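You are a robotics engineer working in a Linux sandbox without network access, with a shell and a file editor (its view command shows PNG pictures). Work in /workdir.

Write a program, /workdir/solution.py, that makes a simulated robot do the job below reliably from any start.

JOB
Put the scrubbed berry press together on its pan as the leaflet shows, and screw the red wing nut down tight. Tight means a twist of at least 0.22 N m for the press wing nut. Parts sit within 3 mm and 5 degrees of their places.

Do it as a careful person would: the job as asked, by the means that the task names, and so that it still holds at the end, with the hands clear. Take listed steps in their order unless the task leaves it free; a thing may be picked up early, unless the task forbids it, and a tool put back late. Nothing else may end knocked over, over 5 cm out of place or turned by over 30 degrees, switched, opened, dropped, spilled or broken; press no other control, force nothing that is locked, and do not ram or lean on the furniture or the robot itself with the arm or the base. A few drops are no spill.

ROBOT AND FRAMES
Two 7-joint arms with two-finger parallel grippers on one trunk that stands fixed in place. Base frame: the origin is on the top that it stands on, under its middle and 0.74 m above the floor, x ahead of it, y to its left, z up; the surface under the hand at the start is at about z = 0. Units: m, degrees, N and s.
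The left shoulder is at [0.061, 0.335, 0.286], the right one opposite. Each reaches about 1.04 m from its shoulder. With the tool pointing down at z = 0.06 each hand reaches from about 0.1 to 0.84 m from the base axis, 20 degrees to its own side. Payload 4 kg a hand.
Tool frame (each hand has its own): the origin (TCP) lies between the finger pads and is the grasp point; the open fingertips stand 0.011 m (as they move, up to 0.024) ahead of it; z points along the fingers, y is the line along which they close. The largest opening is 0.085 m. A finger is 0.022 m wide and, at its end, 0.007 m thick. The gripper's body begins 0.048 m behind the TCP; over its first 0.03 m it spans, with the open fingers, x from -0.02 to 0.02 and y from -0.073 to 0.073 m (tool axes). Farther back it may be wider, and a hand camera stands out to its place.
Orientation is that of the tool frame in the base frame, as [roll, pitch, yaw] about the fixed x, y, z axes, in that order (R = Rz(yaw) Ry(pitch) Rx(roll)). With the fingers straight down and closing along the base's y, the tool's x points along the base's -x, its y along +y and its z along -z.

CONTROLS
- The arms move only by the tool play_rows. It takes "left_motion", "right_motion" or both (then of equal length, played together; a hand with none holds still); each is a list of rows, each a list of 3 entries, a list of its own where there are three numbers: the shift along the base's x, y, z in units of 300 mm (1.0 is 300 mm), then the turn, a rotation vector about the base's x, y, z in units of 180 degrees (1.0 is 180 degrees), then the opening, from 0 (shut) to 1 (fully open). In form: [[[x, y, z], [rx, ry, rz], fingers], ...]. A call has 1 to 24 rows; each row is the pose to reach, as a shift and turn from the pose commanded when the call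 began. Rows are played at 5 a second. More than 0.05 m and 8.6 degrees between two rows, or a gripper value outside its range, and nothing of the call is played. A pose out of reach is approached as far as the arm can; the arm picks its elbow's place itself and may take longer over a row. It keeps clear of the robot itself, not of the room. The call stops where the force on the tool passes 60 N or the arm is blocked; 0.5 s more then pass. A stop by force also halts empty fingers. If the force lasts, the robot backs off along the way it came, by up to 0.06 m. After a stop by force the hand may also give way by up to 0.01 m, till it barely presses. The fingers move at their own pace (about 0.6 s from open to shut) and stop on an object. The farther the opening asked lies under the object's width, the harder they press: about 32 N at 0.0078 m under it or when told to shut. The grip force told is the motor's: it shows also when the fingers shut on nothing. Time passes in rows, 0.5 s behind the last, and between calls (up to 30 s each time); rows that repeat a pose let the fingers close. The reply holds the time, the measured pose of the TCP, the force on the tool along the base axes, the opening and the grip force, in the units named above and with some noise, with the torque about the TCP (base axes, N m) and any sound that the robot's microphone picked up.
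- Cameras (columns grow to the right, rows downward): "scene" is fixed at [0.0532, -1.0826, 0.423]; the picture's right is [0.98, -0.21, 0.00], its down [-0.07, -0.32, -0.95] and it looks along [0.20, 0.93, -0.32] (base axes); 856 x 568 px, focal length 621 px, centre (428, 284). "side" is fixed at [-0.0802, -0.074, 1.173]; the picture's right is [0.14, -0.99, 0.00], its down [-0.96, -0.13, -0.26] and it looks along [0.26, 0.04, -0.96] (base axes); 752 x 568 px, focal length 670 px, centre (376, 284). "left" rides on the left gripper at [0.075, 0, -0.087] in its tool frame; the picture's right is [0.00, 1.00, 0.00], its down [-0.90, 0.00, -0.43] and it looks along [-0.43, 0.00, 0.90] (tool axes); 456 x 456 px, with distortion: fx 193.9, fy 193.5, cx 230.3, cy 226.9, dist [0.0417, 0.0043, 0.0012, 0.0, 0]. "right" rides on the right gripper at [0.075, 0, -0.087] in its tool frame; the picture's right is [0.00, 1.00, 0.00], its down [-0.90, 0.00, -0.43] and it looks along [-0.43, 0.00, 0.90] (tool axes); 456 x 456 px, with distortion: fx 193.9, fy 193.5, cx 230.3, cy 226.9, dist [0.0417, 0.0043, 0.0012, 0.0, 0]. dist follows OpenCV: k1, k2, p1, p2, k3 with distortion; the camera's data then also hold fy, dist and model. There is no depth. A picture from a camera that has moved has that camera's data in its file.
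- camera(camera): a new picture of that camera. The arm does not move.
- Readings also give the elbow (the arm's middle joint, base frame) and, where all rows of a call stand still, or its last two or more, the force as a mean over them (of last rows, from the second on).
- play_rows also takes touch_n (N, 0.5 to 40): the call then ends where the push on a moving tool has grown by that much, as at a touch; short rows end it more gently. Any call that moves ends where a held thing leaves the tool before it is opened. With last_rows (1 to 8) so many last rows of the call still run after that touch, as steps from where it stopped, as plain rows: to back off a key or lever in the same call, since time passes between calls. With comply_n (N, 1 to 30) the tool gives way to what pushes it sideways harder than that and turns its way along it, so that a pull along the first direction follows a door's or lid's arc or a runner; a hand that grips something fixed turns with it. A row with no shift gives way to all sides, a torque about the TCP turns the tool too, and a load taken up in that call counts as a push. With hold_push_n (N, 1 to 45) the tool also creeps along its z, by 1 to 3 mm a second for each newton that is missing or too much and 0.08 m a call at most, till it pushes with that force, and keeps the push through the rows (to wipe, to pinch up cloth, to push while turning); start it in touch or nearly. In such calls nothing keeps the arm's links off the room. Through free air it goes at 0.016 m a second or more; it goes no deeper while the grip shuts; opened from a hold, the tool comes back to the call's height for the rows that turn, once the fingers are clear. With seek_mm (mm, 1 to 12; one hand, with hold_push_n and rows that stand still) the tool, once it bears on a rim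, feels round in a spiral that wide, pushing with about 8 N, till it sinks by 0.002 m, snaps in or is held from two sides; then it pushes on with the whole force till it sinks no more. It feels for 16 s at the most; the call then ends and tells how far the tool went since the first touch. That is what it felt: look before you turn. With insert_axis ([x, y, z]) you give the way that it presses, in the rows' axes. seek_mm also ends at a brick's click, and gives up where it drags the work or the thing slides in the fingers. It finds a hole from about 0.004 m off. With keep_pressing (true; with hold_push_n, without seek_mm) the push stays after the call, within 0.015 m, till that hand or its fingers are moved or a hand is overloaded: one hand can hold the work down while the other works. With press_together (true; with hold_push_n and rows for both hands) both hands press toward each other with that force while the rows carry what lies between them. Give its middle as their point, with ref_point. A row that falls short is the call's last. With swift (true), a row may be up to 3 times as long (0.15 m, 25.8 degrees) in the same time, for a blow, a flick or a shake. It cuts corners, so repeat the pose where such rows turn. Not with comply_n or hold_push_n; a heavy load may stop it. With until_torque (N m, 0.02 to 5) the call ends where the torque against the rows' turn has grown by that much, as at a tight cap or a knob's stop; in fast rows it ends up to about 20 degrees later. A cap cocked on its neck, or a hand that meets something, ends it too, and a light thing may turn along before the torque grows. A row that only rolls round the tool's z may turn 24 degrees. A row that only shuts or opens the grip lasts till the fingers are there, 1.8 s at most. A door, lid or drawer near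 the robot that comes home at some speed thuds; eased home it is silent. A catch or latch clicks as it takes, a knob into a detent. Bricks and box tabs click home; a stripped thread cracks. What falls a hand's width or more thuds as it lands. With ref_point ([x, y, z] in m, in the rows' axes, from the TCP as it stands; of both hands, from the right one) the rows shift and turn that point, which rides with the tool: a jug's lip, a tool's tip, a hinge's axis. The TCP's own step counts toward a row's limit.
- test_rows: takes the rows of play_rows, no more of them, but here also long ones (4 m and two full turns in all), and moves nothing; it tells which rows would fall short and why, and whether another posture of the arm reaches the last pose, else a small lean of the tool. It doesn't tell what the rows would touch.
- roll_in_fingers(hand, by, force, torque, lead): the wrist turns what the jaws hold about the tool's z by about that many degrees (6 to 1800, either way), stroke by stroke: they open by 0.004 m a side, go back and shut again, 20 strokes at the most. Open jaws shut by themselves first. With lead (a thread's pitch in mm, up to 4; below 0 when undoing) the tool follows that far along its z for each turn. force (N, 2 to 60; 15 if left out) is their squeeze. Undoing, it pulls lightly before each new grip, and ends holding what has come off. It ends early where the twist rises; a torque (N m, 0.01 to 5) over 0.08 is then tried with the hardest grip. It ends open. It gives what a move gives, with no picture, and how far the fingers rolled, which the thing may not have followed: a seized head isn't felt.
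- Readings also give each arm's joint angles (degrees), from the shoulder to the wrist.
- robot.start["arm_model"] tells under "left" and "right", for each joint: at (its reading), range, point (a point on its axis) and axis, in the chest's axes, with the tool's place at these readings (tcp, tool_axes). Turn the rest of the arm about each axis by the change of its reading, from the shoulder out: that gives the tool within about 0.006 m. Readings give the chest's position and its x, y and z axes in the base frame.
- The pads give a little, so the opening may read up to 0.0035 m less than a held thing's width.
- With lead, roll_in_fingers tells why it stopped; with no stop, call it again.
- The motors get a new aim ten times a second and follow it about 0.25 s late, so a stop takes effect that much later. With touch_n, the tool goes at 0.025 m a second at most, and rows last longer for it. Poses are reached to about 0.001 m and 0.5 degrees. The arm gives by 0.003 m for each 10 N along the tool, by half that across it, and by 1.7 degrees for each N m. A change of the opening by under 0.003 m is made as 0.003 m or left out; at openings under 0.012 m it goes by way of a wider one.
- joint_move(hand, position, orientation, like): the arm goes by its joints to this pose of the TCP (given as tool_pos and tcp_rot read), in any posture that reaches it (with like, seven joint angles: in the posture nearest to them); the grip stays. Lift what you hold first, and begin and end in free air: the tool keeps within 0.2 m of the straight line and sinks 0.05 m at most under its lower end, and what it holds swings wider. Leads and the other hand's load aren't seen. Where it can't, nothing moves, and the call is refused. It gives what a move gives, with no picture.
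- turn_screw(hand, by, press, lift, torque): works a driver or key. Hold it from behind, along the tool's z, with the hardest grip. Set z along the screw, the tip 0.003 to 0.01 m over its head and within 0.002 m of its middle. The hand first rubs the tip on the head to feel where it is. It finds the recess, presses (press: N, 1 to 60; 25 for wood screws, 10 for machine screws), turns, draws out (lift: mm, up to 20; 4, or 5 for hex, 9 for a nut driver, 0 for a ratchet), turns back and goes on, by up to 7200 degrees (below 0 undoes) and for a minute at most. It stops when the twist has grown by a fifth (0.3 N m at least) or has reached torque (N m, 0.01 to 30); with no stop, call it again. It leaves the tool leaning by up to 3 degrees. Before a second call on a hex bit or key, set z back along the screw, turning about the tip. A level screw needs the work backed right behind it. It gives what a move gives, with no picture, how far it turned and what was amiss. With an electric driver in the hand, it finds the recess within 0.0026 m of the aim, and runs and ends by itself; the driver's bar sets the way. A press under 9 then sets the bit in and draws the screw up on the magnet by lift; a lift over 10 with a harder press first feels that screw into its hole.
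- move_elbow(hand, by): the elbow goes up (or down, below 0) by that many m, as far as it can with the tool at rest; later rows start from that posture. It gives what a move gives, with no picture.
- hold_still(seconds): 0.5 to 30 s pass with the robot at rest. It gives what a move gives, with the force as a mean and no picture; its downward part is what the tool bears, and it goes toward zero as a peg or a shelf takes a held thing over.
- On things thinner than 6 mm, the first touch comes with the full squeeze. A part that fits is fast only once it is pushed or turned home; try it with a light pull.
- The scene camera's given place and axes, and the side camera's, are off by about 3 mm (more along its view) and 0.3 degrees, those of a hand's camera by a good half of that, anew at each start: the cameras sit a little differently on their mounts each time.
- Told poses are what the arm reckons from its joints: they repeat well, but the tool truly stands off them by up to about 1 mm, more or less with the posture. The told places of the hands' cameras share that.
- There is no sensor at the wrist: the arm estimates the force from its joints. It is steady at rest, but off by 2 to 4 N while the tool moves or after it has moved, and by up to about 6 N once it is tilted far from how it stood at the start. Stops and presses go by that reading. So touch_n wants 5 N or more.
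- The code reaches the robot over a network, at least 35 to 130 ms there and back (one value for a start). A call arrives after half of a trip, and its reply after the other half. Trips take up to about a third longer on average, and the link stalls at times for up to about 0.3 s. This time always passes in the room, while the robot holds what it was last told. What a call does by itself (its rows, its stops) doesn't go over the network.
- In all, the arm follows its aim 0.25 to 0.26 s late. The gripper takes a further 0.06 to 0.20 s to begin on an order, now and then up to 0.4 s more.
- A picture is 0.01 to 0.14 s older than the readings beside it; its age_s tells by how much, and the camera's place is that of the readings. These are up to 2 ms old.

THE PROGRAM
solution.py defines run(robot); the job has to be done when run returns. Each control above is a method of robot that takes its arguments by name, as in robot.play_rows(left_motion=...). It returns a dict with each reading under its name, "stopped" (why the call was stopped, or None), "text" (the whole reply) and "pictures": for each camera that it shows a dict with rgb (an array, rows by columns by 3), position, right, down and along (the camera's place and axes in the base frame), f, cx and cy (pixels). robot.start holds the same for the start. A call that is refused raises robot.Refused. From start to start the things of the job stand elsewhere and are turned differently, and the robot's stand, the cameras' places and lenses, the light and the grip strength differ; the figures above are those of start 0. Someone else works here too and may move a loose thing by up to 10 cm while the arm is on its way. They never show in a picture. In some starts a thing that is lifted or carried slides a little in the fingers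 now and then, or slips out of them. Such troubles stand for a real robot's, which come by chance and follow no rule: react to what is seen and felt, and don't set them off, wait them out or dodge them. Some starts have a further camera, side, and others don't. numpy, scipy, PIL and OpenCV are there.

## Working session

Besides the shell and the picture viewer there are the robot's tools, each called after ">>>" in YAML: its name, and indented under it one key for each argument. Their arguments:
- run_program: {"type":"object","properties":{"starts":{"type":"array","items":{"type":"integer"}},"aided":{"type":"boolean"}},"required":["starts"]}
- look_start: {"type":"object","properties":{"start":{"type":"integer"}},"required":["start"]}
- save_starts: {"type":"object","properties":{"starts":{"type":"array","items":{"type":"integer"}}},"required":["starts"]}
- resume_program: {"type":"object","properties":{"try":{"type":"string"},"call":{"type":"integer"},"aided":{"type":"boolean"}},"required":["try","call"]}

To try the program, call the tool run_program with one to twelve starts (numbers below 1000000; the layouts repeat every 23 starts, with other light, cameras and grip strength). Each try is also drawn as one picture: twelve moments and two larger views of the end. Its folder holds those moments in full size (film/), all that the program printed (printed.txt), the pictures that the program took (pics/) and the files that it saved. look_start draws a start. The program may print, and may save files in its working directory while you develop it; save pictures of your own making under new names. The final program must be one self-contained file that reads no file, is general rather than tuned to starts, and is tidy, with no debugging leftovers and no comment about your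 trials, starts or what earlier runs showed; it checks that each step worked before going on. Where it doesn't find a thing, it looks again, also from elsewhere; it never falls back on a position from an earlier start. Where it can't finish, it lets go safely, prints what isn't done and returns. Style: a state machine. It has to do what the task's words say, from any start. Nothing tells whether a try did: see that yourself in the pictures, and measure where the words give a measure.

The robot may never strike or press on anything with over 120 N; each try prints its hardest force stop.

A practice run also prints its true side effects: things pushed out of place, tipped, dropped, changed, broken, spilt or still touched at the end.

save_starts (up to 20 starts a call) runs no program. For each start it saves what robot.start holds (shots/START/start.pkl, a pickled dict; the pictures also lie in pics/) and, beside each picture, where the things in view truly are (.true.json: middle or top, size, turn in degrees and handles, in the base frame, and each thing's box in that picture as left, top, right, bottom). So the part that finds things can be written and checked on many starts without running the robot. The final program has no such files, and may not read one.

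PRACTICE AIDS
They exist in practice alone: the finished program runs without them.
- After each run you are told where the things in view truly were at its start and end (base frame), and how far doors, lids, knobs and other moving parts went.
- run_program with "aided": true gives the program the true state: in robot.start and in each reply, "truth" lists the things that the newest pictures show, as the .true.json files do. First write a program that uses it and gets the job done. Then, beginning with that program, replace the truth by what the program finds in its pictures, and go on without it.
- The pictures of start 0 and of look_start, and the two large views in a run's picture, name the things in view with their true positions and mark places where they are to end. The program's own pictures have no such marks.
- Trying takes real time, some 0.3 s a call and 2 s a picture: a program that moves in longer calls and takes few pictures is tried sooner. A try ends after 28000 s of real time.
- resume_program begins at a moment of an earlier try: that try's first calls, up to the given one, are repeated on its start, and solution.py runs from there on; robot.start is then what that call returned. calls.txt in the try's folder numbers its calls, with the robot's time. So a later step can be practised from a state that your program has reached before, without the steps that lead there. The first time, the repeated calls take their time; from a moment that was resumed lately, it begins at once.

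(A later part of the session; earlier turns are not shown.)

```bash
cd /workdir; cat src/a_head.py src/b_kin.py src/c_shapes.py
```

```text
"""Assembles the berry press on its pan and screws the wing nut down.

The parts are found with the hand cameras by fitting their known shapes to the
edges in the pictures. Each grasp is planned on a model of the arms and of what
stands on the table. A state machine (class Job) takes the parts in the
leaflet's order and checks each one before it goes on.

Lengths are in metres and angles in degrees, joint angles in radians.
"""
import itertools
from collections import Counter
from contextlib import suppress
from dataclasses import dataclass, field, replace
from functools import cache, cached_property

import cv2
import numpy as np
from scipy.spatial import cKDTree
from scipy.spatial.transform import Rotation

UP = np.array([0.0, 0.0, 1.0])


# ---------------------------------------------------------------- poses

def shift(x=0.0, y=0.0, z=0.0):
    pose = np.eye(4)
    pose[:3, 3] = x, y, z
    return pose


def turn(axis, degrees):
    i, j = {"x": (1, 2), "y": (2, 0), "z": (0, 1)}[axis]
    cos, sin = np.cos(np.radians(degrees)), np.sin(np.radians(degrees))
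    pose = np.eye(4)
    pose[[i, i, j, j], [i, j, i, j]] = cos, -sin, sin, cos
    return pose


def inverse(pose):
    return np.linalg.inv(pose)


def apply(pose, points):
    return np.asarray(points) @ pose[:3, :3].T + pose[:3, 3]


def nudged(pose, change):
    """The pose shifted and turned about its own origin, in the outer frame's axes."""
    new = pose.copy()
    new[:3, :3] = Rotation.from_rotvec(change[3:], degrees=True).as_matrix() @ pose[:3, :3]
    new[:3, 3] += change[:3]
    return new


def difference(goal, start):
    """The change that nudges start onto goal."""
    twist = Rotation.from_matrix(goal[..., :3, :3] @ np.swapaxes(start[..., :3, :3], -1, -2))
    return np.concatenate([goal[..., :3, 3] - start[..., :3, 3], twist.as_rotvec(degrees=True)], axis=-1)


def length(vectors):
    return np.sqrt(np.einsum("...i,...i", vectors, vectors))


def unit(vectors):
    return vectors / np.maximum(length(vectors), 1e-12)[..., None]


def wrapped(degrees, period=360.0):
    return (degrees + period / 2) % period - period / 2


def heading(vector):
    return np.degrees(np.arctan2(vector[1], vector[0]))


def angle_between(a, b):
    return np.degrees(np.arccos(np.clip(unit(a) @ unit(b), -1, 1)))


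def first(items):
    return items[0]


def aimed(azimuth, tilt=0.0):
    """A tool that points down, then swung by tilt toward azimuth, its camera on that side."""
    return turn("z", azimuth) @ turn("y", -tilt) @ turn("x", 180)


# ---------------------------------------------------------------- the robot's body

FULL_OPENING = 0.085


def fingertip(opening):
    """How far the fingertips stand ahead of the TCP."""
    return np.sqrt(0.0572 ** 2 - (opening / 2 - 0.0052) ** 2) - 0.0325


def hand_spheres(opening):
    """The gripper, its camera and the wrist as spheres (x, y, z, radius) in the tool frame."""
    y, tip, share = opening / 2, fingertip(opening), opening / FULL_OPENING
    knee = (0.007, y + 0.025, tip - 0.047, 0.008)
    quarter = [(0.007, y + 0.0035, tip - 0.004, 0.004), (0.0, y + 0.0035, tip - 0.004, 0.004),
               *np.linspace((0.004, y + 0.007, tip - 0.013, 0.007), (0.004, y + 0.007, tip - 0.033, 0.007), 3),
               *np.linspace(knee, (0.007, 0.058 + 0.006 * share, -0.062 - 0.026 * share, 0.008), 5),
               *np.linspace((0.012, y + 0.008, tip - 0.046, 0.008), (0.012, 0.013, -0.079, 0.008), 5)]
    half = [(0, 0.012, -0.068, 0.02), (0, 0.024, -0.088, 0.02), (0.024, 0.012, -0.112, 0.015),
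            (-0.044, 0.011, -0.093, 0.015), (-0.044, 0.011, -0.11, 0.015), (0.062, 0.028, -0.155, 0.022)]
    middle = [(0.084, 0, -0.099, 0.019), (0.055, 0, -0.113, 0.01), (0.062, 0, -0.155, 0.022),
              (0, 0, -0.125, 0.04), (0, 0, -0.16, 0.042), (0, 0, -0.2, 0.045), (0, 0, -0.25, 0.055)]
    half += [(side * x, y, z, radius) for x, y, z, radius in quarter for side in (-1, 1)]
    return np.array(middle + [(x, side * y, z, radius) for x, y, z, radius in half for side in (-1, 1)])


class Kinematics:
    """One arm's joints. The methods work on many postures (rows of joint angles) at once."""

    LINK_RADIUS = 0.065

    def __init__(self, start, hand):
        model = start["arm_model"][hand]
        chest = np.eye(4)
        chest[:3, :3], chest[:3, 3] = np.transpose(start["chest axes"]), start["chest position"]
        tool = np.eye(4)
        tool[:3, :3] = Rotation.from_matrix(np.transpose(model["tool_axes"])).as_matrix()
        tool[:3, 3] = model["tcp"]
        self.tool = chest @ tool
        self.zero = np.radians(model["at"])
        self.low, self.high = np.radians(model["range"]).T
        self.points = apply(chest, model["point"])
        self.axes = unit(np.array(model["axis"]) @ chest[:3, :3].T)
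        self.skews = np.array([np.cross(np.eye(3), axis) for axis in self.axes])
        self.shoulder = self.points[1]

    def chain(self, postures):
        """The tool's pose, and a point and the axis of each joint."""
        count = len(postures)
        angles = (postures - self.zero)[:, :, None, None]
        turns = np.eye(3) + np.sin(angles) * self.skews + (1 - np.cos(angles)) * (self.skews @ self.skews)
        frames = np.tile(np.eye(4), (count, 7, 1, 1))
        frames[..., :3, :3] = turns
        frames[..., :3, 3] = self.points - np.einsum("njab,jb->nja", turns, self.points)
        for joint in range(1, 7):
            frames[:, joint] = frames[:, joint - 1] @ frames[:, joint]
        points = np.einsum("njab,jb->nja", frames[..., :3, :3], self.points) + frames[..., :3, 3]
        return frames[:, 6] @ self.tool, points, np.einsum("njab,jb->nja", frames[..., :3, :3], self.axes)

    def pose(self, posture):
        return self.chain(posture[None])[0][0]

    def follow(self, postures, goals, steps):
        """Postures that reach the goals with the least joint motion, as the arm does in rows."""
        for _ in range(steps):
            tools, points, axes = self.chain(postures)
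            error = difference(goals, tools)
            error[:, 3:] = np.radians(error[:, 3:])
            columns = np.concatenate([np.cross(axes, tools[:, None, :3, 3] - points), axes], axis=2)
            damped = columns.transpose(0, 2, 1) @ columns + 1e-4 * np.eye(6)
            step = (columns @ np.linalg.solve(damped, error[..., None]))[..., 0]
            postures = postures + step / np.maximum(1, np.abs(step).max(axis=1) / 0.5)[:, None]
        return postures

    def reaches(self, postures, goals):
        error = difference(goals, self.chain(postures)[0])
        return (length(error[:, :3]) < 0.002) & (length(error[:, 3:]) < 1.0)

    def leeway(self, postures):
        """Degrees to the nearest joint limit."""
        return np.degrees(np.minimum(postures - self.low, self.high - postures).min(axis=1))

    def solutions(self, goals, swivels=(-50, 0, 50)):
        """Elbow-up postures for the goals, and which goal each one reaches."""
        which, swivel = np.array(list(itertools.product(range(len(goals)), swivels))).T
        goals = goals[which]
        reach = length(self.tool[:3, 3] - self.points[5])
        wrists = goals[:, :3, 3] - reach * goals[:, :3, 2]
        postures = np.tile(np.radians([0.0, 25, 0, 100, 0, 55, 0]), (len(goals), 1))
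        postures[:, 0] = np.radians(self.axes[0, 2] * heading((wrists - self.shoulder).T) + swivel)
        postures[:, 2] = np.radians(swivel)
        for _ in range(12):
            _, points, axes = self.chain(postures)
            columns = np.cross(axes, points[:, 5:6] - points)[:, [0, 1, 3]]
            damped = columns @ columns.transpose(0, 2, 1) + 1e-3 * np.eye(3)
            step = np.linalg.solve(damped, columns @ (wrists - points[:, 5])[..., None])[..., 0]
            postures[:, [0, 1, 3]] += np.clip(step, -0.4, 0.4)
        for joint in (4, 5, 6):
            tools, _, axes = self.chain(postures)
            axis, column = axes[:, joint], 0 if joint == 6 else 2
            now, wanted = np.cross(axis, tools[:, :3, column]), np.cross(axis, goals[:, :3, column])
            postures[:, joint] += np.arctan2((np.cross(now, wanted) * axis).sum(1), (now * wanted).sum(1))
        flipped = postures * [1, 1, 1, 1, 1, -1, 1] + [0, 0, 0, 0, np.pi, 0, np.pi]
        goals, which = np.concatenate([goals, goals]), np.concatenate([which, which])
        postures = wrapped(self.follow(np.concatenate([postures, flipped]), goals, 3), 2 * np.pi)
        good = self.reaches(postures, goals) & (self.leeway(postures) > 3)
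        return postures[good], which[good]

    def spheres(self, postures, carried):
        """The hand's and the links' spheres; carried holds those that ride with the tool."""
        tools, points, _ = self.chain(postures)
        carried = np.broadcast_to(carried, (len(postures),) + carried.shape[-2:])
        hand = carried.copy()
        hand[..., :3] = carried[..., :3] @ tools[:, :3, :3].transpose(0, 2, 1) + tools[:, None, :3, 3]
        shoulder, elbow, wrist = points[:, 1:2], points[:, 3:4], points[:, 5:6]
        centres = np.concatenate([shoulder + np.linspace(0.55, 1, 4)[:, None] * (elbow - shoulder),
                                  elbow + np.linspace(0.2, 1, 5)[:, None] * (wrist - elbow)], axis=1)
        return hand, np.pad(centres, ((0, 0), (0, 0), (0, 1)), constant_values=self.LINK_RADIUS)


# ---------------------------------------------------------------- shapes

EDGE_SPACING = 0.0025


def segment(a, b):
    """Points along an edge, each followed by the edge's direction."""
    a, b = np.asarray(a, float), np.asarray(b, float)
    count = int(np.clip(length(b - a) / EDGE_SPACING, 2, 40))
    shares = np.arange(1, count)[:, None] / count
    return np.hstack([a + shares * (b - a), np.tile(unit(b - a), (count - 1, 1))])


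def circle(centre, radius, u=(1, 0, 0), v=(0, 1, 0)):
    angles = np.linspace(0, 2 * np.pi, int(np.clip(2 * np.pi * radius / EDGE_SPACING, 28, 96)), endpoint=False)
    cos, sin = np.cos(angles)[:, None], np.sin(angles)[:, None]
    return np.hstack([centre + radius * (cos * u + sin * v), cos * v - sin * u])


def outside(*gaps):
    """The signed distance to a solid, from the signed distances to its slabs."""
    return np.sqrt(sum(np.maximum(gap, 0) ** 2 for gap in gaps)) + np.minimum(np.maximum.reduce(gaps), 0)


class Tube:
    """A round tube or disc about the z axis."""

    def __init__(self, inner, outer, bottom, top, at=(0.0, 0.0)):
        self.inner, self.outer, self.bottom, self.top, self.at = inner, outer, bottom, top, at
        self.rims = [circle(np.array([*at, z]), radius) for radius in (inner, outer) if radius for z in (bottom, top)]

    def distance(self, points):
        radius, z = np.hypot(points[..., 0] - self.at[0], points[..., 1] - self.at[1]), points[..., 2]
        across = np.maximum(radius - self.outer, self.inner - radius) if self.inner else radius - self.outer
        return outside(across, np.maximum(z - self.top, self.bottom - z))

    def edges(self, eye):
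        to_eye = eye[:2] - self.at
        if length(to_eye) <= self.outer:
            return self.rims
        sides = np.arctan2(to_eye[1], to_eye[0]) + np.array([-1, 1]) * np.arccos(self.outer / length(to_eye))
        feet = self.at + self.outer * np.column_stack([np.cos(sides), np.sin(sides)])
        return self.rims + [segment([*foot, self.bottom], [*foot, self.top]) for foot in feet]


class Octagon:
    """An eight-sided tube about the z axis, measured to its flats; one flat faces x."""

    def __init__(self, inner, outer, bottom, top):
        self.inner, self.outer, self.bottom, self.top = inner, outer, bottom, top
        half = np.tan(np.pi / 8)
        self.rims = [segment(*apply(turn("z", angle), [(flat, -half * flat, z), (flat, half * flat, z)]))
                     for flat in (inner, outer) for z in (bottom, top) for angle in range(0, 360, 45)]

    def distance(self, points):
        x, y, z = np.abs(points[..., 0]), np.abs(points[..., 1]), points[..., 2]
        flat = np.maximum(np.maximum(x, y), (x + y) / np.sqrt(2))
        return outside(np.maximum(flat - self.outer, self.inner - flat), np.maximum(z - self.top, self.bottom - z))

    def edges(self, eye):
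        return self.rims


class Block:
    def __init__(self, size, pose):
        self.half, self.to_local = np.array(size) / 2, inverse(pose)
        corners = np.array(list(itertools.product((-1, 1), repeat=3)))
        self.rims = [segment(*apply(pose, [a * self.half, b * self.half]))
                     for a, b in itertools.combinations(corners, 2) if (a != b).sum() == 1]

    def distance(self, points):
        return outside(*np.moveaxis(np.abs(apply(self.to_local, points)) - self.half, -1, 0))

    def edges(self, eye):
        return self.rims


class Rod:
    def __init__(self, a, b, radius):
        self.a, self.b, self.radius = np.array(a, float), np.array(b, float), radius

    def distance(self, points):
        span = self.b - self.a
        share = np.clip((points - self.a) @ span / (span @ span), 0, 1)
        return length(points - self.a - share[..., None] * span) - self.radius

    def edges(self, eye):
        side = self.radius * unit(np.cross(self.b - self.a, eye - self.a))
        return [segment(self.a + offset, self.b + offset) for offset in (side, -side)]


class Ball:
    def __init__(self, centre, radius):
        self.centre, self.radius = np.array(centre, float), radius

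    def distance(self, points):
        return length(points - self.centre) - self.radius

    def edges(self, eye):
        _, u, v = np.linalg.svd((eye - self.centre)[None])[2]
        return [circle(self.centre, self.radius, u, v)]


class Shape:
    """A union of solids. Its edges are theirs, unless others are given."""

    def __init__(self, *solids, edges=None):
        self.solids, self.fixed_edges = solids, edges
        self.hulls = [np.vstack([edge[:, :3] for eye in 5 * np.eye(3) + 0.1 for edge in solid.edges(eye)])
                      for solid in solids]
        self.points = np.vstack(self.hulls)
        self.middle = (self.points.min(axis=0) + self.points.max(axis=0)) / 2
        self.radius = length(self.points - self.middle).max()

    def distance(self, points):
        return np.minimum.reduce([solid.distance(points) for solid in self.solids])

    def edges(self, eye):
        return self.fixed_edges or [edge for solid in self.solids for edge in solid.edges(eye)]
```

```bash
cd /workdir; cat src/d_view.py src/e_parts.py
```

```text
# ---------------------------------------------------------------- pictures and edge fitting

RAY_STEPS = np.concatenate([np.geomspace(0.001, 0.01, 6, endpoint=False), np.arange(0.01, 0.21, 0.004)])


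def lookup(image, pixels):
    """The image's values at pixels of any array shape; zero outside."""
    flat = np.ascontiguousarray(np.clip(pixels, -9, 9000), np.float32).reshape(-1, 2)
    grid = np.pad(flat, ((0, -len(flat) % 512 or 512), (0, 0))).reshape(-1, 512, 2)
    values = cv2.remap(image, grid, None, cv2.INTER_LINEAR).reshape((-1,) + image.shape[2:])
    return values[:len(flat)].reshape(pixels.shape[:-1] + image.shape[2:])


def blurred(image, sigma):
    return cv2.GaussianBlur(image, (0, 0), sigma)


def hand_outlines(opening):
    """The corners of convex pieces that cover the gripper, in the tool frame."""
    y, tip = opening / 2, fingertip(opening)
    sections = [[(0.011, y, y + 0.008, tip), (0.011, y, y + 0.014, tip - 0.038)],
                [(0.014, y + 0.001, y + 0.016, tip - 0.036), (0.02, y + 0.001, y + 0.035, tip - 0.046)],
                [(0.02, y + 0.001, y + 0.035, tip - 0.044), (0.02, 0.006, 0.08, -0.075)],
                [(0.009, 0, 0.022, -0.048), (0.016, 0, 0.035, -0.068)]]
    return [np.array([(x, side * y, z) for half, near, far, z in piece for x in (-half, half) for y in (near, far)])
            for piece in sections for side in (-1, 1)]


def camera_pose(picture):
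    pose = np.eye(4)
    axes = np.column_stack([picture["right"], picture["down"], picture["along"]])
    pose[:3, :3], pose[:3, 3] = Rotation.from_matrix(axes).as_matrix(), picture["position"]
    return pose


@dataclass
class Lens:
    """A hand camera: its place on the tool and its colour cast."""
    mount: np.ndarray
    cast: np.ndarray = field(default_factory=lambda: np.zeros(2))


class View:
    """A picture of a hand camera."""

    def __init__(self, picture, lens, tool, opening):
        self.lens, self.tool = lens, tool
        self.focal = np.array([picture["f"], picture.get("fy", picture["f"])])
        self.centre = np.array([picture["cx"], picture["cy"]]) - 0.25
        self.distortion = np.array(picture.get("dist", np.zeros(5)), float)
        self.image = blurred(picture["rgb"].astype(np.float32), 0.6)
        self.clear = self.uncovered(apply(self.tool, corners) for corners in hand_outlines(opening))
        self.lines = self._line_directions()

    def uncovered(self, hulls):
        """1 at the pixels that none of the convex hulls covers, else 0."""
        mask = np.zeros(self.image.shape[:2], np.uint8)
        mask[3:-3, 3:-3] = 1
        for corners in hulls:
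            corners = corners[(corners - self.eye) @ self.camera[:3, 2] > 0.005]
            if len(corners):
                cv2.fillConvexPoly(mask, cv2.convexHull(self.project(corners).round().astype(np.int32)), 0)
        return cv2.erode(mask, np.ones((5, 5))).astype(np.float32)

    def free_of(self, bodies):
        """1 at the pixels that show neither the hand nor any of the bodies, else 0."""
        return self.clear * self.uncovered(apply(body.pose, hull) for body in bodies for hull in body.shape.hulls)

    def _line_directions(self):
        """For each pixel the doubled angle of its gradient, as a vector that nears length 1 on a distinct edge."""
        level = blurred(self.image.mean(axis=2), 3)[..., None] + 25
        dx, dy = (cv2.Sobel(self.image, cv2.CV_32F, *order) / (8 * level) for order in ((1, 0), (0, 1)))
        doubled = blurred(np.dstack([(dx * dx - dy * dy).mean(axis=2), (2 * dx * dy).mean(axis=2)]), 0.7)
        return doubled / (length(doubled)[..., None] + 0.02 ** 2)

    @cached_property
    def busy(self):
        """For each pixel how much edge there is about it (0 to 1)."""
        return blurred(length(self.lines), 1.5)

    @cached_property
    def glints(self):
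        """Near 1 about small bright spots, else 0."""
        grey = self.image.mean(axis=2)
        ground = cv2.morphologyEx(grey, cv2.MORPH_OPEN, cv2.getStructuringElement(cv2.MORPH_ELLIPSE, (21, 21)))
        ground = np.maximum(ground, cv2.medianBlur(grey.astype(np.uint8), 41))
        return cv2.dilate(np.clip((grey / (ground + 1) - 1.05) / 0.25, 0, 1), np.ones((7, 7)))

    @property
    def camera(self):
        return self.tool @ self.lens.mount

    @property
    def eye(self):
        return self.camera[:3, 3]

    def project(self, points):
        camera = self.camera
        local = (points - camera[:3, 3]) @ camera[:3, :3]
        x, y = np.moveaxis(np.clip(local[..., :2] / np.maximum(local[..., 2:], 1e-4), -4, 4), -1, 0)
        k1, k2, p1, p2, k3 = self.distortion
        r2 = x * x + y * y
        radial = 1 + r2 * (k1 + r2 * (k2 + r2 * k3))
        bent = np.stack([x * radial + 2 * p1 * x * y + p2 * (r2 + 2 * x * x),
                         y * radial + 2 * p2 * x * y + p1 * (r2 + 2 * y * y)], axis=-1)
        return bent * self.focal + self.centre

    def hues(self, points):
        """How much redder than green and how much greener than blue the points look; the table has (0, 0)."""
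        return -np.diff(np.log(lookup(self.image, self.project(points)) + 8), axis=-1) - self.lens.cast

    def sees(self, points):
        return lookup(self.clear, self.project(points)) > 0.99

    def outline(self, points, directions):
        """Where edge points fall in the picture, and the edges' normals there."""
        pixels = self.project(points)
        along = unit(self.project(points + 1e-4 * directions) - pixels)
        return pixels, along[..., ::-1] * [1, -1]

    def agreement(self, pixels, normals):
        """Near 1 where the picture has an edge with that normal, about 0 on blank or cluttered ground."""
        x, y = normals[..., 0], normals[..., 1]
        found = lookup(self.lines, pixels)
        return found[..., 0] * (x * x - y * y) + found[..., 1] * 2 * x * y

    def nearest_edges(self, pixels, normals, reach):
        """How far along each normal the picture's edge lies, in pixels, and how distinct it is (0 to 1)."""
        offsets = np.arange(-reach - 1, reach + 1.01, 0.5)
        probes = pixels[:, None] + offsets[:, None] * normals[:, None]
        along = (normals[:, ::-1] * [1, -1])[:, None]
        profile = sum(lookup(self.image, probes + step * along) for step in (-1, 0, 1)) / 3
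        slope = length(profile[:, 2:] - profile[:, :-2]) / (np.sqrt(3) * (profile.mean(axis=(1, 2))[:, None] + 25))
        before, here, after, offsets = slope[:, :-2], slope[:, 1:-1], slope[:, 2:], offsets[2:-2]
        merit = ((here >= before) & (here > after)) * here / (here + 0.06) * np.exp(-(offsets / reach) ** 2)
        best = np.arange(len(pixels)), merit.argmax(axis=1)
        before, here, after = before[best], here[best], after[best]
        fine = np.clip(0.25 * (before - after) / np.minimum(before + after - 2 * here, -1e-9), -0.25, 0.25)
        return offsets[best[1]] + fine, (merit[best] > 0) * here ** 2 / (here ** 2 + 0.025 ** 2)


@dataclass(eq=False)
class Body:
    """A shape at a pose."""
    shape: Shape
    pose: np.ndarray

    @property
    def middle(self):
        return apply(self.pose, self.shape.middle)

    @property
    def points(self):
        return apply(self.pose, self.shape.points)

    @property
    def upright(self):
        return angle_between(self.pose[:3, 2], UP) < 4

    def distance(self, points, within=np.inf):
        """The signed distance to the body; where that is surely over within, only a lower bound."""
        distances = length(points - self.middle) - self.shape.radius
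        near = distances < within
        if near.any():
            distances[near] = self.shape.distance(apply(inverse(self.pose), points[near]))
        return distances

    def visible_edges(self, view, others=(), masked=True):
        """The edge points that the view can tell apart, with their directions, in the body's own frame."""
        eye = view.eye
        curves = self.shape.edges(apply(inverse(self.pose), eye))
        edges, owner = np.vstack(curves), np.repeat(np.arange(len(curves)), [len(curve) for curve in curves])
        points = apply(self.pose, edges[:, :3])
        keep = np.flatnonzero(view.sees(points) | (not masked))
        for body in (self, *others):
            to_eye = eye - points[keep]
            rays = points[keep, None] + RAY_STEPS[:, None] * unit(to_eye)[:, None]
            depth = -0.0002 if body is self else np.minimum(RAY_STEPS / 4 - 0.001, 0.0015)
            blocked = (body.distance(rays, 0.002) < depth) & (RAY_STEPS < length(to_eye)[:, None])
            keep = keep[~blocked.any(axis=1)]
        edges, owner, points = edges[keep], owner[keep], points[keep]
        pixels, normals = view.outline(points, edges[:, 3:] @ self.pose[:3, :3].T)
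        a, b = cKDTree(pixels).query_pairs(4.0, output_type="ndarray").T
        merging = ((owner[a] != owner[b]) & (np.abs((normals[a] * normals[b]).sum(1)) > 0.9)
                   & (np.abs(((pixels[a] - pixels[b]) * normals[a]).sum(1)) < 2.0))
        ranges = length(points - eye)
        return np.delete(edges, np.where(ranges[a] > ranges[b], a, b)[merging], axis=0)


def fit_edges(sightings, place, spread, reaches):
    """The parameters, near zero by about their spread, that lay a body's edges onto the pictures' edges.

    sightings holds pairs of a view and the edges to be found in it. place(parameters, view) gives the body's
    pose for that view, and reaches tells for each round how many pixels away an edge is looked for.
    """
    spread = np.array(spread, float)
    sightings = [(view, edges) for view, edges in sightings if len(edges)]
    values = np.zeros(len(spread))
    for reach in reaches if sightings else ():
        slopes, offsets, weights = [], [], []
        for view, edges in sightings:
            pose = place(values * spread, view)
            pixels, normals = view.outline(apply(pose, edges[:, :3]), edges[:, 3:] @ pose[:3, :3].T)
            offset, weight = view.nearest_edges(pixels, normals, reach)
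            moved = [view.project(apply(place((values + step) * spread, view), edges[:, :3]))
                     for step in 0.01 * np.eye(len(spread))]
            slopes.append(((np.array(moved) - pixels) * normals).sum(axis=2).T / 0.01)
            offsets.append(offset)
            weights.append(weight * (lookup(view.clear, pixels) > 0.99))
        slopes, offsets, weights = np.vstack(slopes), np.concatenate(offsets), np.concatenate(weights)
        step = np.zeros(len(spread))
        for scale in (reach, reach / 2, reach / 3, reach / 3):
            weighted = slopes.T * (weights / (1 + ((offsets - slopes @ step) / scale) ** 2) ** 2)
            step = np.linalg.solve(weighted @ slopes + np.eye(len(spread)), weighted @ offsets - values)
        values += step
    return values * spread


def support(body, views, others=()):
    """How well the pictures bear the body out (1 at best), and on how many edge points that rests."""
    scores = [np.zeros(0)]
    for view in views:
        edges = body.visible_edges(view, others)
        scores.append(view.agreement(*view.outline(apply(body.pose, edges[:, :3]), edges[:, 3:] @ body.pose[:3, :3].T)))
    scores = np.concatenate(scores)
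    return scores.sum() / (len(scores) + 5), len(scores)


def refined(body, views, spread, others=(), reaches=(4, 3, 2), axes=np.eye(3)):
    """The body moved onto its edges in the pictures; spread says how far it may shift and turn on each of the axes."""
    spread = np.array(spread, float)
    free = np.flatnonzero(spread)
    for rounds in (reaches, (2, 1.5, 1.5)):
        start = body.pose @ shift(*body.shape.middle)

        def place(values, _view=None):
            change = np.zeros(6)
            change[free] = values
            return nudged(start, (change.reshape(2, 3) @ axes.T).ravel()) @ shift(*-body.shape.middle)

        sightings = [(view, body.visible_edges(view, others)) for view in views]
        body = Body(body.shape, place(fit_edges(sightings, place, spread[free], rounds)))
    return body


# ---------------------------------------------------------------- the press and its parts

FLOOR = 0.055
RING_TOP = 0.0686
SPINDLE_TOP = 0.19
OUTLET = 0.090
POCKET = 0.056
POCKET_ANGLES = range(0, 360, 45)

# The pan's frame lies on the table under the spindle, its x axis toward the outlet.
SPINDLE = Tube(0, 0.007, FLOOR, SPINDLE_TOP)
PAN = Shape(
    Tube(0, 0.115, 0.046, FLOOR), Tube(0.108, 0.115, FLOOR, 0.0703), Octagon(0.0463, 0.0663, FLOOR, RING_TOP), SPINDLE,
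    Tube(0, 0.014, 0.015, FLOOR, at=(OUTLET, 0)),
    *[Block(size, turn("z", angle) @ shift(*middle)) for angle in (60, 180, 300)
      for size, middle in (((0.05, 0.026, 0.01), (0.116, 0, 0.005)), ((0.03, 0.016, 0.044), (0.102, 0, 0.022)))],
    edges=[circle([0, 0, 0.0703], 0.1078)] + [
        segment(*apply(turn("z", angle), [(flat, -half, RING_TOP), (flat, half, RING_TOP)]))
        for flat, half in ((0.0462, 0.017), (0.0502, 0.016), (0.0615, 0.016), (0.0663, 0.025))
        for angle in POCKET_ANGLES])

# The leaflet's frame lies under the middle of its lower edge, its x axis toward the back.
SHEET = Block((0.002, 0.42, 0.297), shift(z=0.003) @ turn("y", 30) @ shift(z=0.1485))
LEAFLET = Shape(SHEET, Block((0.19, 0.42, 0.002), shift(0.1, 0, 0.001)), Block((0.08, 0.3, 0.15), shift(0.15, 0, 0.075)),
                edges=SHEET.rims)

TRUNK = Shape(Tube(0, 0.052, 0, 0.047), Tube(0, 0.042, 0, 0.085), Block((0.19, 0.054, 0.024), shift(-0.016, 0.006, 0.091)),
              Rod((0, 0, 0.1), (-0.155, 0, 0.72), 0.018), Ball((-0.11, 0, 0.83), 0.15))

RACK_BLOCK = Block((0.128, 0.184, 0.022), shift(z=0.011))
SLOTS = [shift(x, y, 0.006) for x in (-0.033, 0.033) for y in (-0.069, -0.023, 0.023, 0.069)]
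SLOT_DEPTH = 0.016
# A stave stands straight in its slot, or leans as far as the slot's play lets it.
LEANS = np.array([shift(z=0.008) @ turn("x", angle) @ shift(z=-0.008) for angle in (0, -7.5, 7.5)])


def stave_block(pose=np.eye(4)):
    return Block((0.036, 0.01, 0.095), pose @ shift(z=0.0475))


def rack_shape(staves):
    """The rack with its staves (for each slot a pose in the rack's frame, or None) and the empty slots' mouths."""
    return Shape(RACK_BLOCK, *[Block((0.038, 0.012, 0), slot @ shift(z=SLOT_DEPTH)) if pose is None else stave_block(pose)
                               for slot, pose in zip(SLOTS, staves)])


RACK = rack_shape([None] * len(SLOTS))
LUGS = [Block((0.004, 0.028, 0.024), shift(x, 0, 0.032)) for x in (-0.063, 0.063)]
FACE_DOWN = shift(-0.0475, 0, 0.005) @ turn("y", 90) @ turn("z", 90)
ON_EDGE = shift(-0.0475, 0, 0.018) @ turn("y", 90)


@dataclass(eq=False)
class Grip:
    """The tool's pose in a part's frame, and the part's width between the pads."""
    pose: np.ndarray
    width: float


def grips(width, lowest, depth, tilts, at=(0.0, 0.0), azimuths=(0,), rest=np.eye(4)):
    """Grips, tilted about the closing line, on a part that has the pose rest.

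    The pads reach down to lowest, and their point depth behind the fingertips lies over the point at.
    """
    heights = lowest + depth * np.cos(np.radians(tilts)) + 0.011 * np.abs(np.sin(np.radians(tilts)))
    return [Grip(inverse(rest) @ shift(*at, height) @ aimed(azimuth, tilt) @ shift(z=depth - fingertip(width)), width)
            for tilt, height in zip(tilts, heights) for azimuth in azimuths]


@dataclass(eq=False)
class Kind:
    """A kind of thing.

    Its hue is as View.hues gives it. A turn by period about its z axis leaves it the same (0: any turn).
    A body of the kind counts as seen from the support sure on. Its grips are listed best first; the spare ones serve
    only to put it where it can be gripped anew. lying holds its poses on the bench when toppled, its top toward x.
    """
    name: str
    shape: Shape
    hue: tuple
    period: int = 0
    sure: float = 0.5
    grips: list = field(default_factory=list)
    spare_grips: list = field(default_factory=list)
    lying: tuple = ()

    @property
    def turns(self):
        return np.array([turn("z", angle) for angle in range(0, 360, self.period or 15)])


METAL = (0.0, 0.0)
STRAINER = Kind(
    "strainer", Shape(Tube(0, 0.0095, 0, 0.012), Tube(0, 0.0145, 0.012, 0.014), Tube(0, 0.0125, 0.014, 0.033)),
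    METAL, 0, 0.35, grips(0.025, 0.0165, 0.01, (0, -20, 20, 40, 55, -40)), grips(0.025, 0.0165, 0.006, (65, 75)))
DRAIN_PLATE = Kind(
    "drain plate", Shape(Tube(0.00775, 0.045, 0, 0.0035), Tube(0.00775, 0.0115, 0.0035, 0.02)),
    METAL, 0, 0.5, grips(0.023, 0.0045, 0.009, (50, 56, -42, 0, 14)), grips(0.023, 0.0045, 0.004, (64,)))
PRESS_PLATE = Kind(
    "press plate", Shape(Tube(0.0125, 0.045, 0, 0.016), Tube(0.0125, 0.025, 0.016, 0.03)),
    (0.15, 0.17), 0, 0.55, grips(0.05, 0.017, 0.01, (40, 50, -38, 0, 20)), grips(0.05, 0.017, 0.004, (60, 70)))
SPACER = Kind(
    "spacer", Shape(Tube(0.00775, 0.027, 0, 0.022)),
    (0.26, 0.21), 0, 0.55, grips(0.054, 0.002, 0.01, (40, 25, 50, 0, -35)), grips(0.054, 0.005, 0.004, (56, 64)))
STAVE = Kind(
    "stave", Shape(stave_block()),
    (0.2, 0.29), 180, 0.3, grips(0.01, 0.077, 0.009, (0,)) + grips(0.01, 0.072, 0.01, (-20, 20, -35, 35, 50)),
    grips(0.036, 0.0015, 0.002, (-40, -30), (0.03, 0), rest=FACE_DOWN)
    + grips(0.036, 0.0015, 0.002, (45, 55), (0.03, 0), (180,), FACE_DOWN)
    + [grip for width, lowest, rest in ((0.036, 0.0015, FACE_DOWN), (0.01, 0.015, ON_EDGE)) for x in (0, 0.03, -0.03)
       for grip in grips(width, lowest, 0.004, (0, 35), (x, 0), (0, 180), rest)],
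    (FACE_DOWN, ON_EDGE))
HOOP = Kind(
    "hoop", Shape(Octagon(0.054, 0.065, 0.017, 0.0205), Octagon(0.062, 0.065, 0, 0.017), *LUGS),
    METAL, 180, 0.45, grips(0.004, 0.0235, 0.01, (0, 20, -20, 35, -35), (0.063, 0), (90, -90)),
    [grip for angle in (45, 90, 135) for grip in grips(0.011, 0.004, 0.01, (0,), (0.0595, 0), (90, -90), turn("z", angle))])
COLLAR = Kind(
    "collar", Shape(Tube(0.00775, 0.022, 0, 0.01)),
    (0.24, 0.9), 0, 0.5, grips(0.044, 0.001, 0.005, (0,)) + grips(0.044, 0.001, 0.012, (35, 50, -35)),
    grips(0.044, 0.001, 0.003, (54, 60)))
NUT = Kind(
    "wing nut", Shape(Tube(0.0075, 0.0155, 0, 0.03),
                      *[Rod((side * 0.016, 0, 0.021), (side * 0.045, 0, 0.021), 0.0055) for side in (-1, 1)],
                      *[Ball((side * 0.05, 0, 0.021), 0.0095) for side in (-1, 1)]),
    (0.8, 0.08), 180, 0.45, grips(0.031, 0.008, 0.01, (0,)),
    grips(0.031, 0.008, 0.01, (20, -20, 40, 55))
    + [Grip(shift(0.0285, 0, 0.021) @ turn("x", lean) @ aimed(azimuth) @ shift(z=0.007 - fingertip(0.011)), 0.011)
       for lean in (0, 30, -30, 50, -50) for azimuth in (0, 180)]
    + grips(0.019, 0.01, 0.006, (0, 30, 55), (0.05, 0), (180,)))
FULL_RACK = Kind(
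    "stave rack", Shape(RACK_BLOCK, *map(stave_block, SLOTS),
                        edges=[edge for edge in RACK_BLOCK.rims if edge[:, 2].min() > 0.02]), (0.19, 0.24), 180)


@dataclass(eq=False)
class Seat:
    """Where a part is put, in the pan's frame, and the height at which its origin first meets its guide.

    Where it is only set down, it may stop short by as much as short; the nut is screwed over that stretch.
    """
    kind: Kind
    pose: np.ndarray
    entry: float
    any_turn: bool = False
    short: float = 0.0


STAVE_TOP = FLOOR + 0.095
# In the leaflet's order.
SEATS = [Seat(STRAINER, shift(OUTLET, 0, FLOOR - 0.012), FLOOR),
         Seat(DRAIN_PLATE, shift(z=FLOOR), SPINDLE_TOP),
         Seat(PRESS_PLATE, shift(z=FLOOR + 0.004), SPINDLE_TOP),
         *[Seat(SPACER, shift(z=FLOOR + 0.034 + 0.022 * below), SPINDLE_TOP) for below in range(3)],
         *[Seat(STAVE, turn("z", angle) @ shift(POCKET, 0, FLOOR) @ turn("z", 90), RING_TOP) for angle in POCKET_ANGLES],
         Seat(HOOP, shift(z=STAVE_TOP - 0.017) @ turn("z", 90), STAVE_TOP),
         Seat(COLLAR, shift(z=FLOOR + 0.1), SPINDLE_TOP),
         Seat(NUT, shift(z=FLOOR + 0.11), SPINDLE_TOP, any_turn=True, short=0.011)]
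```

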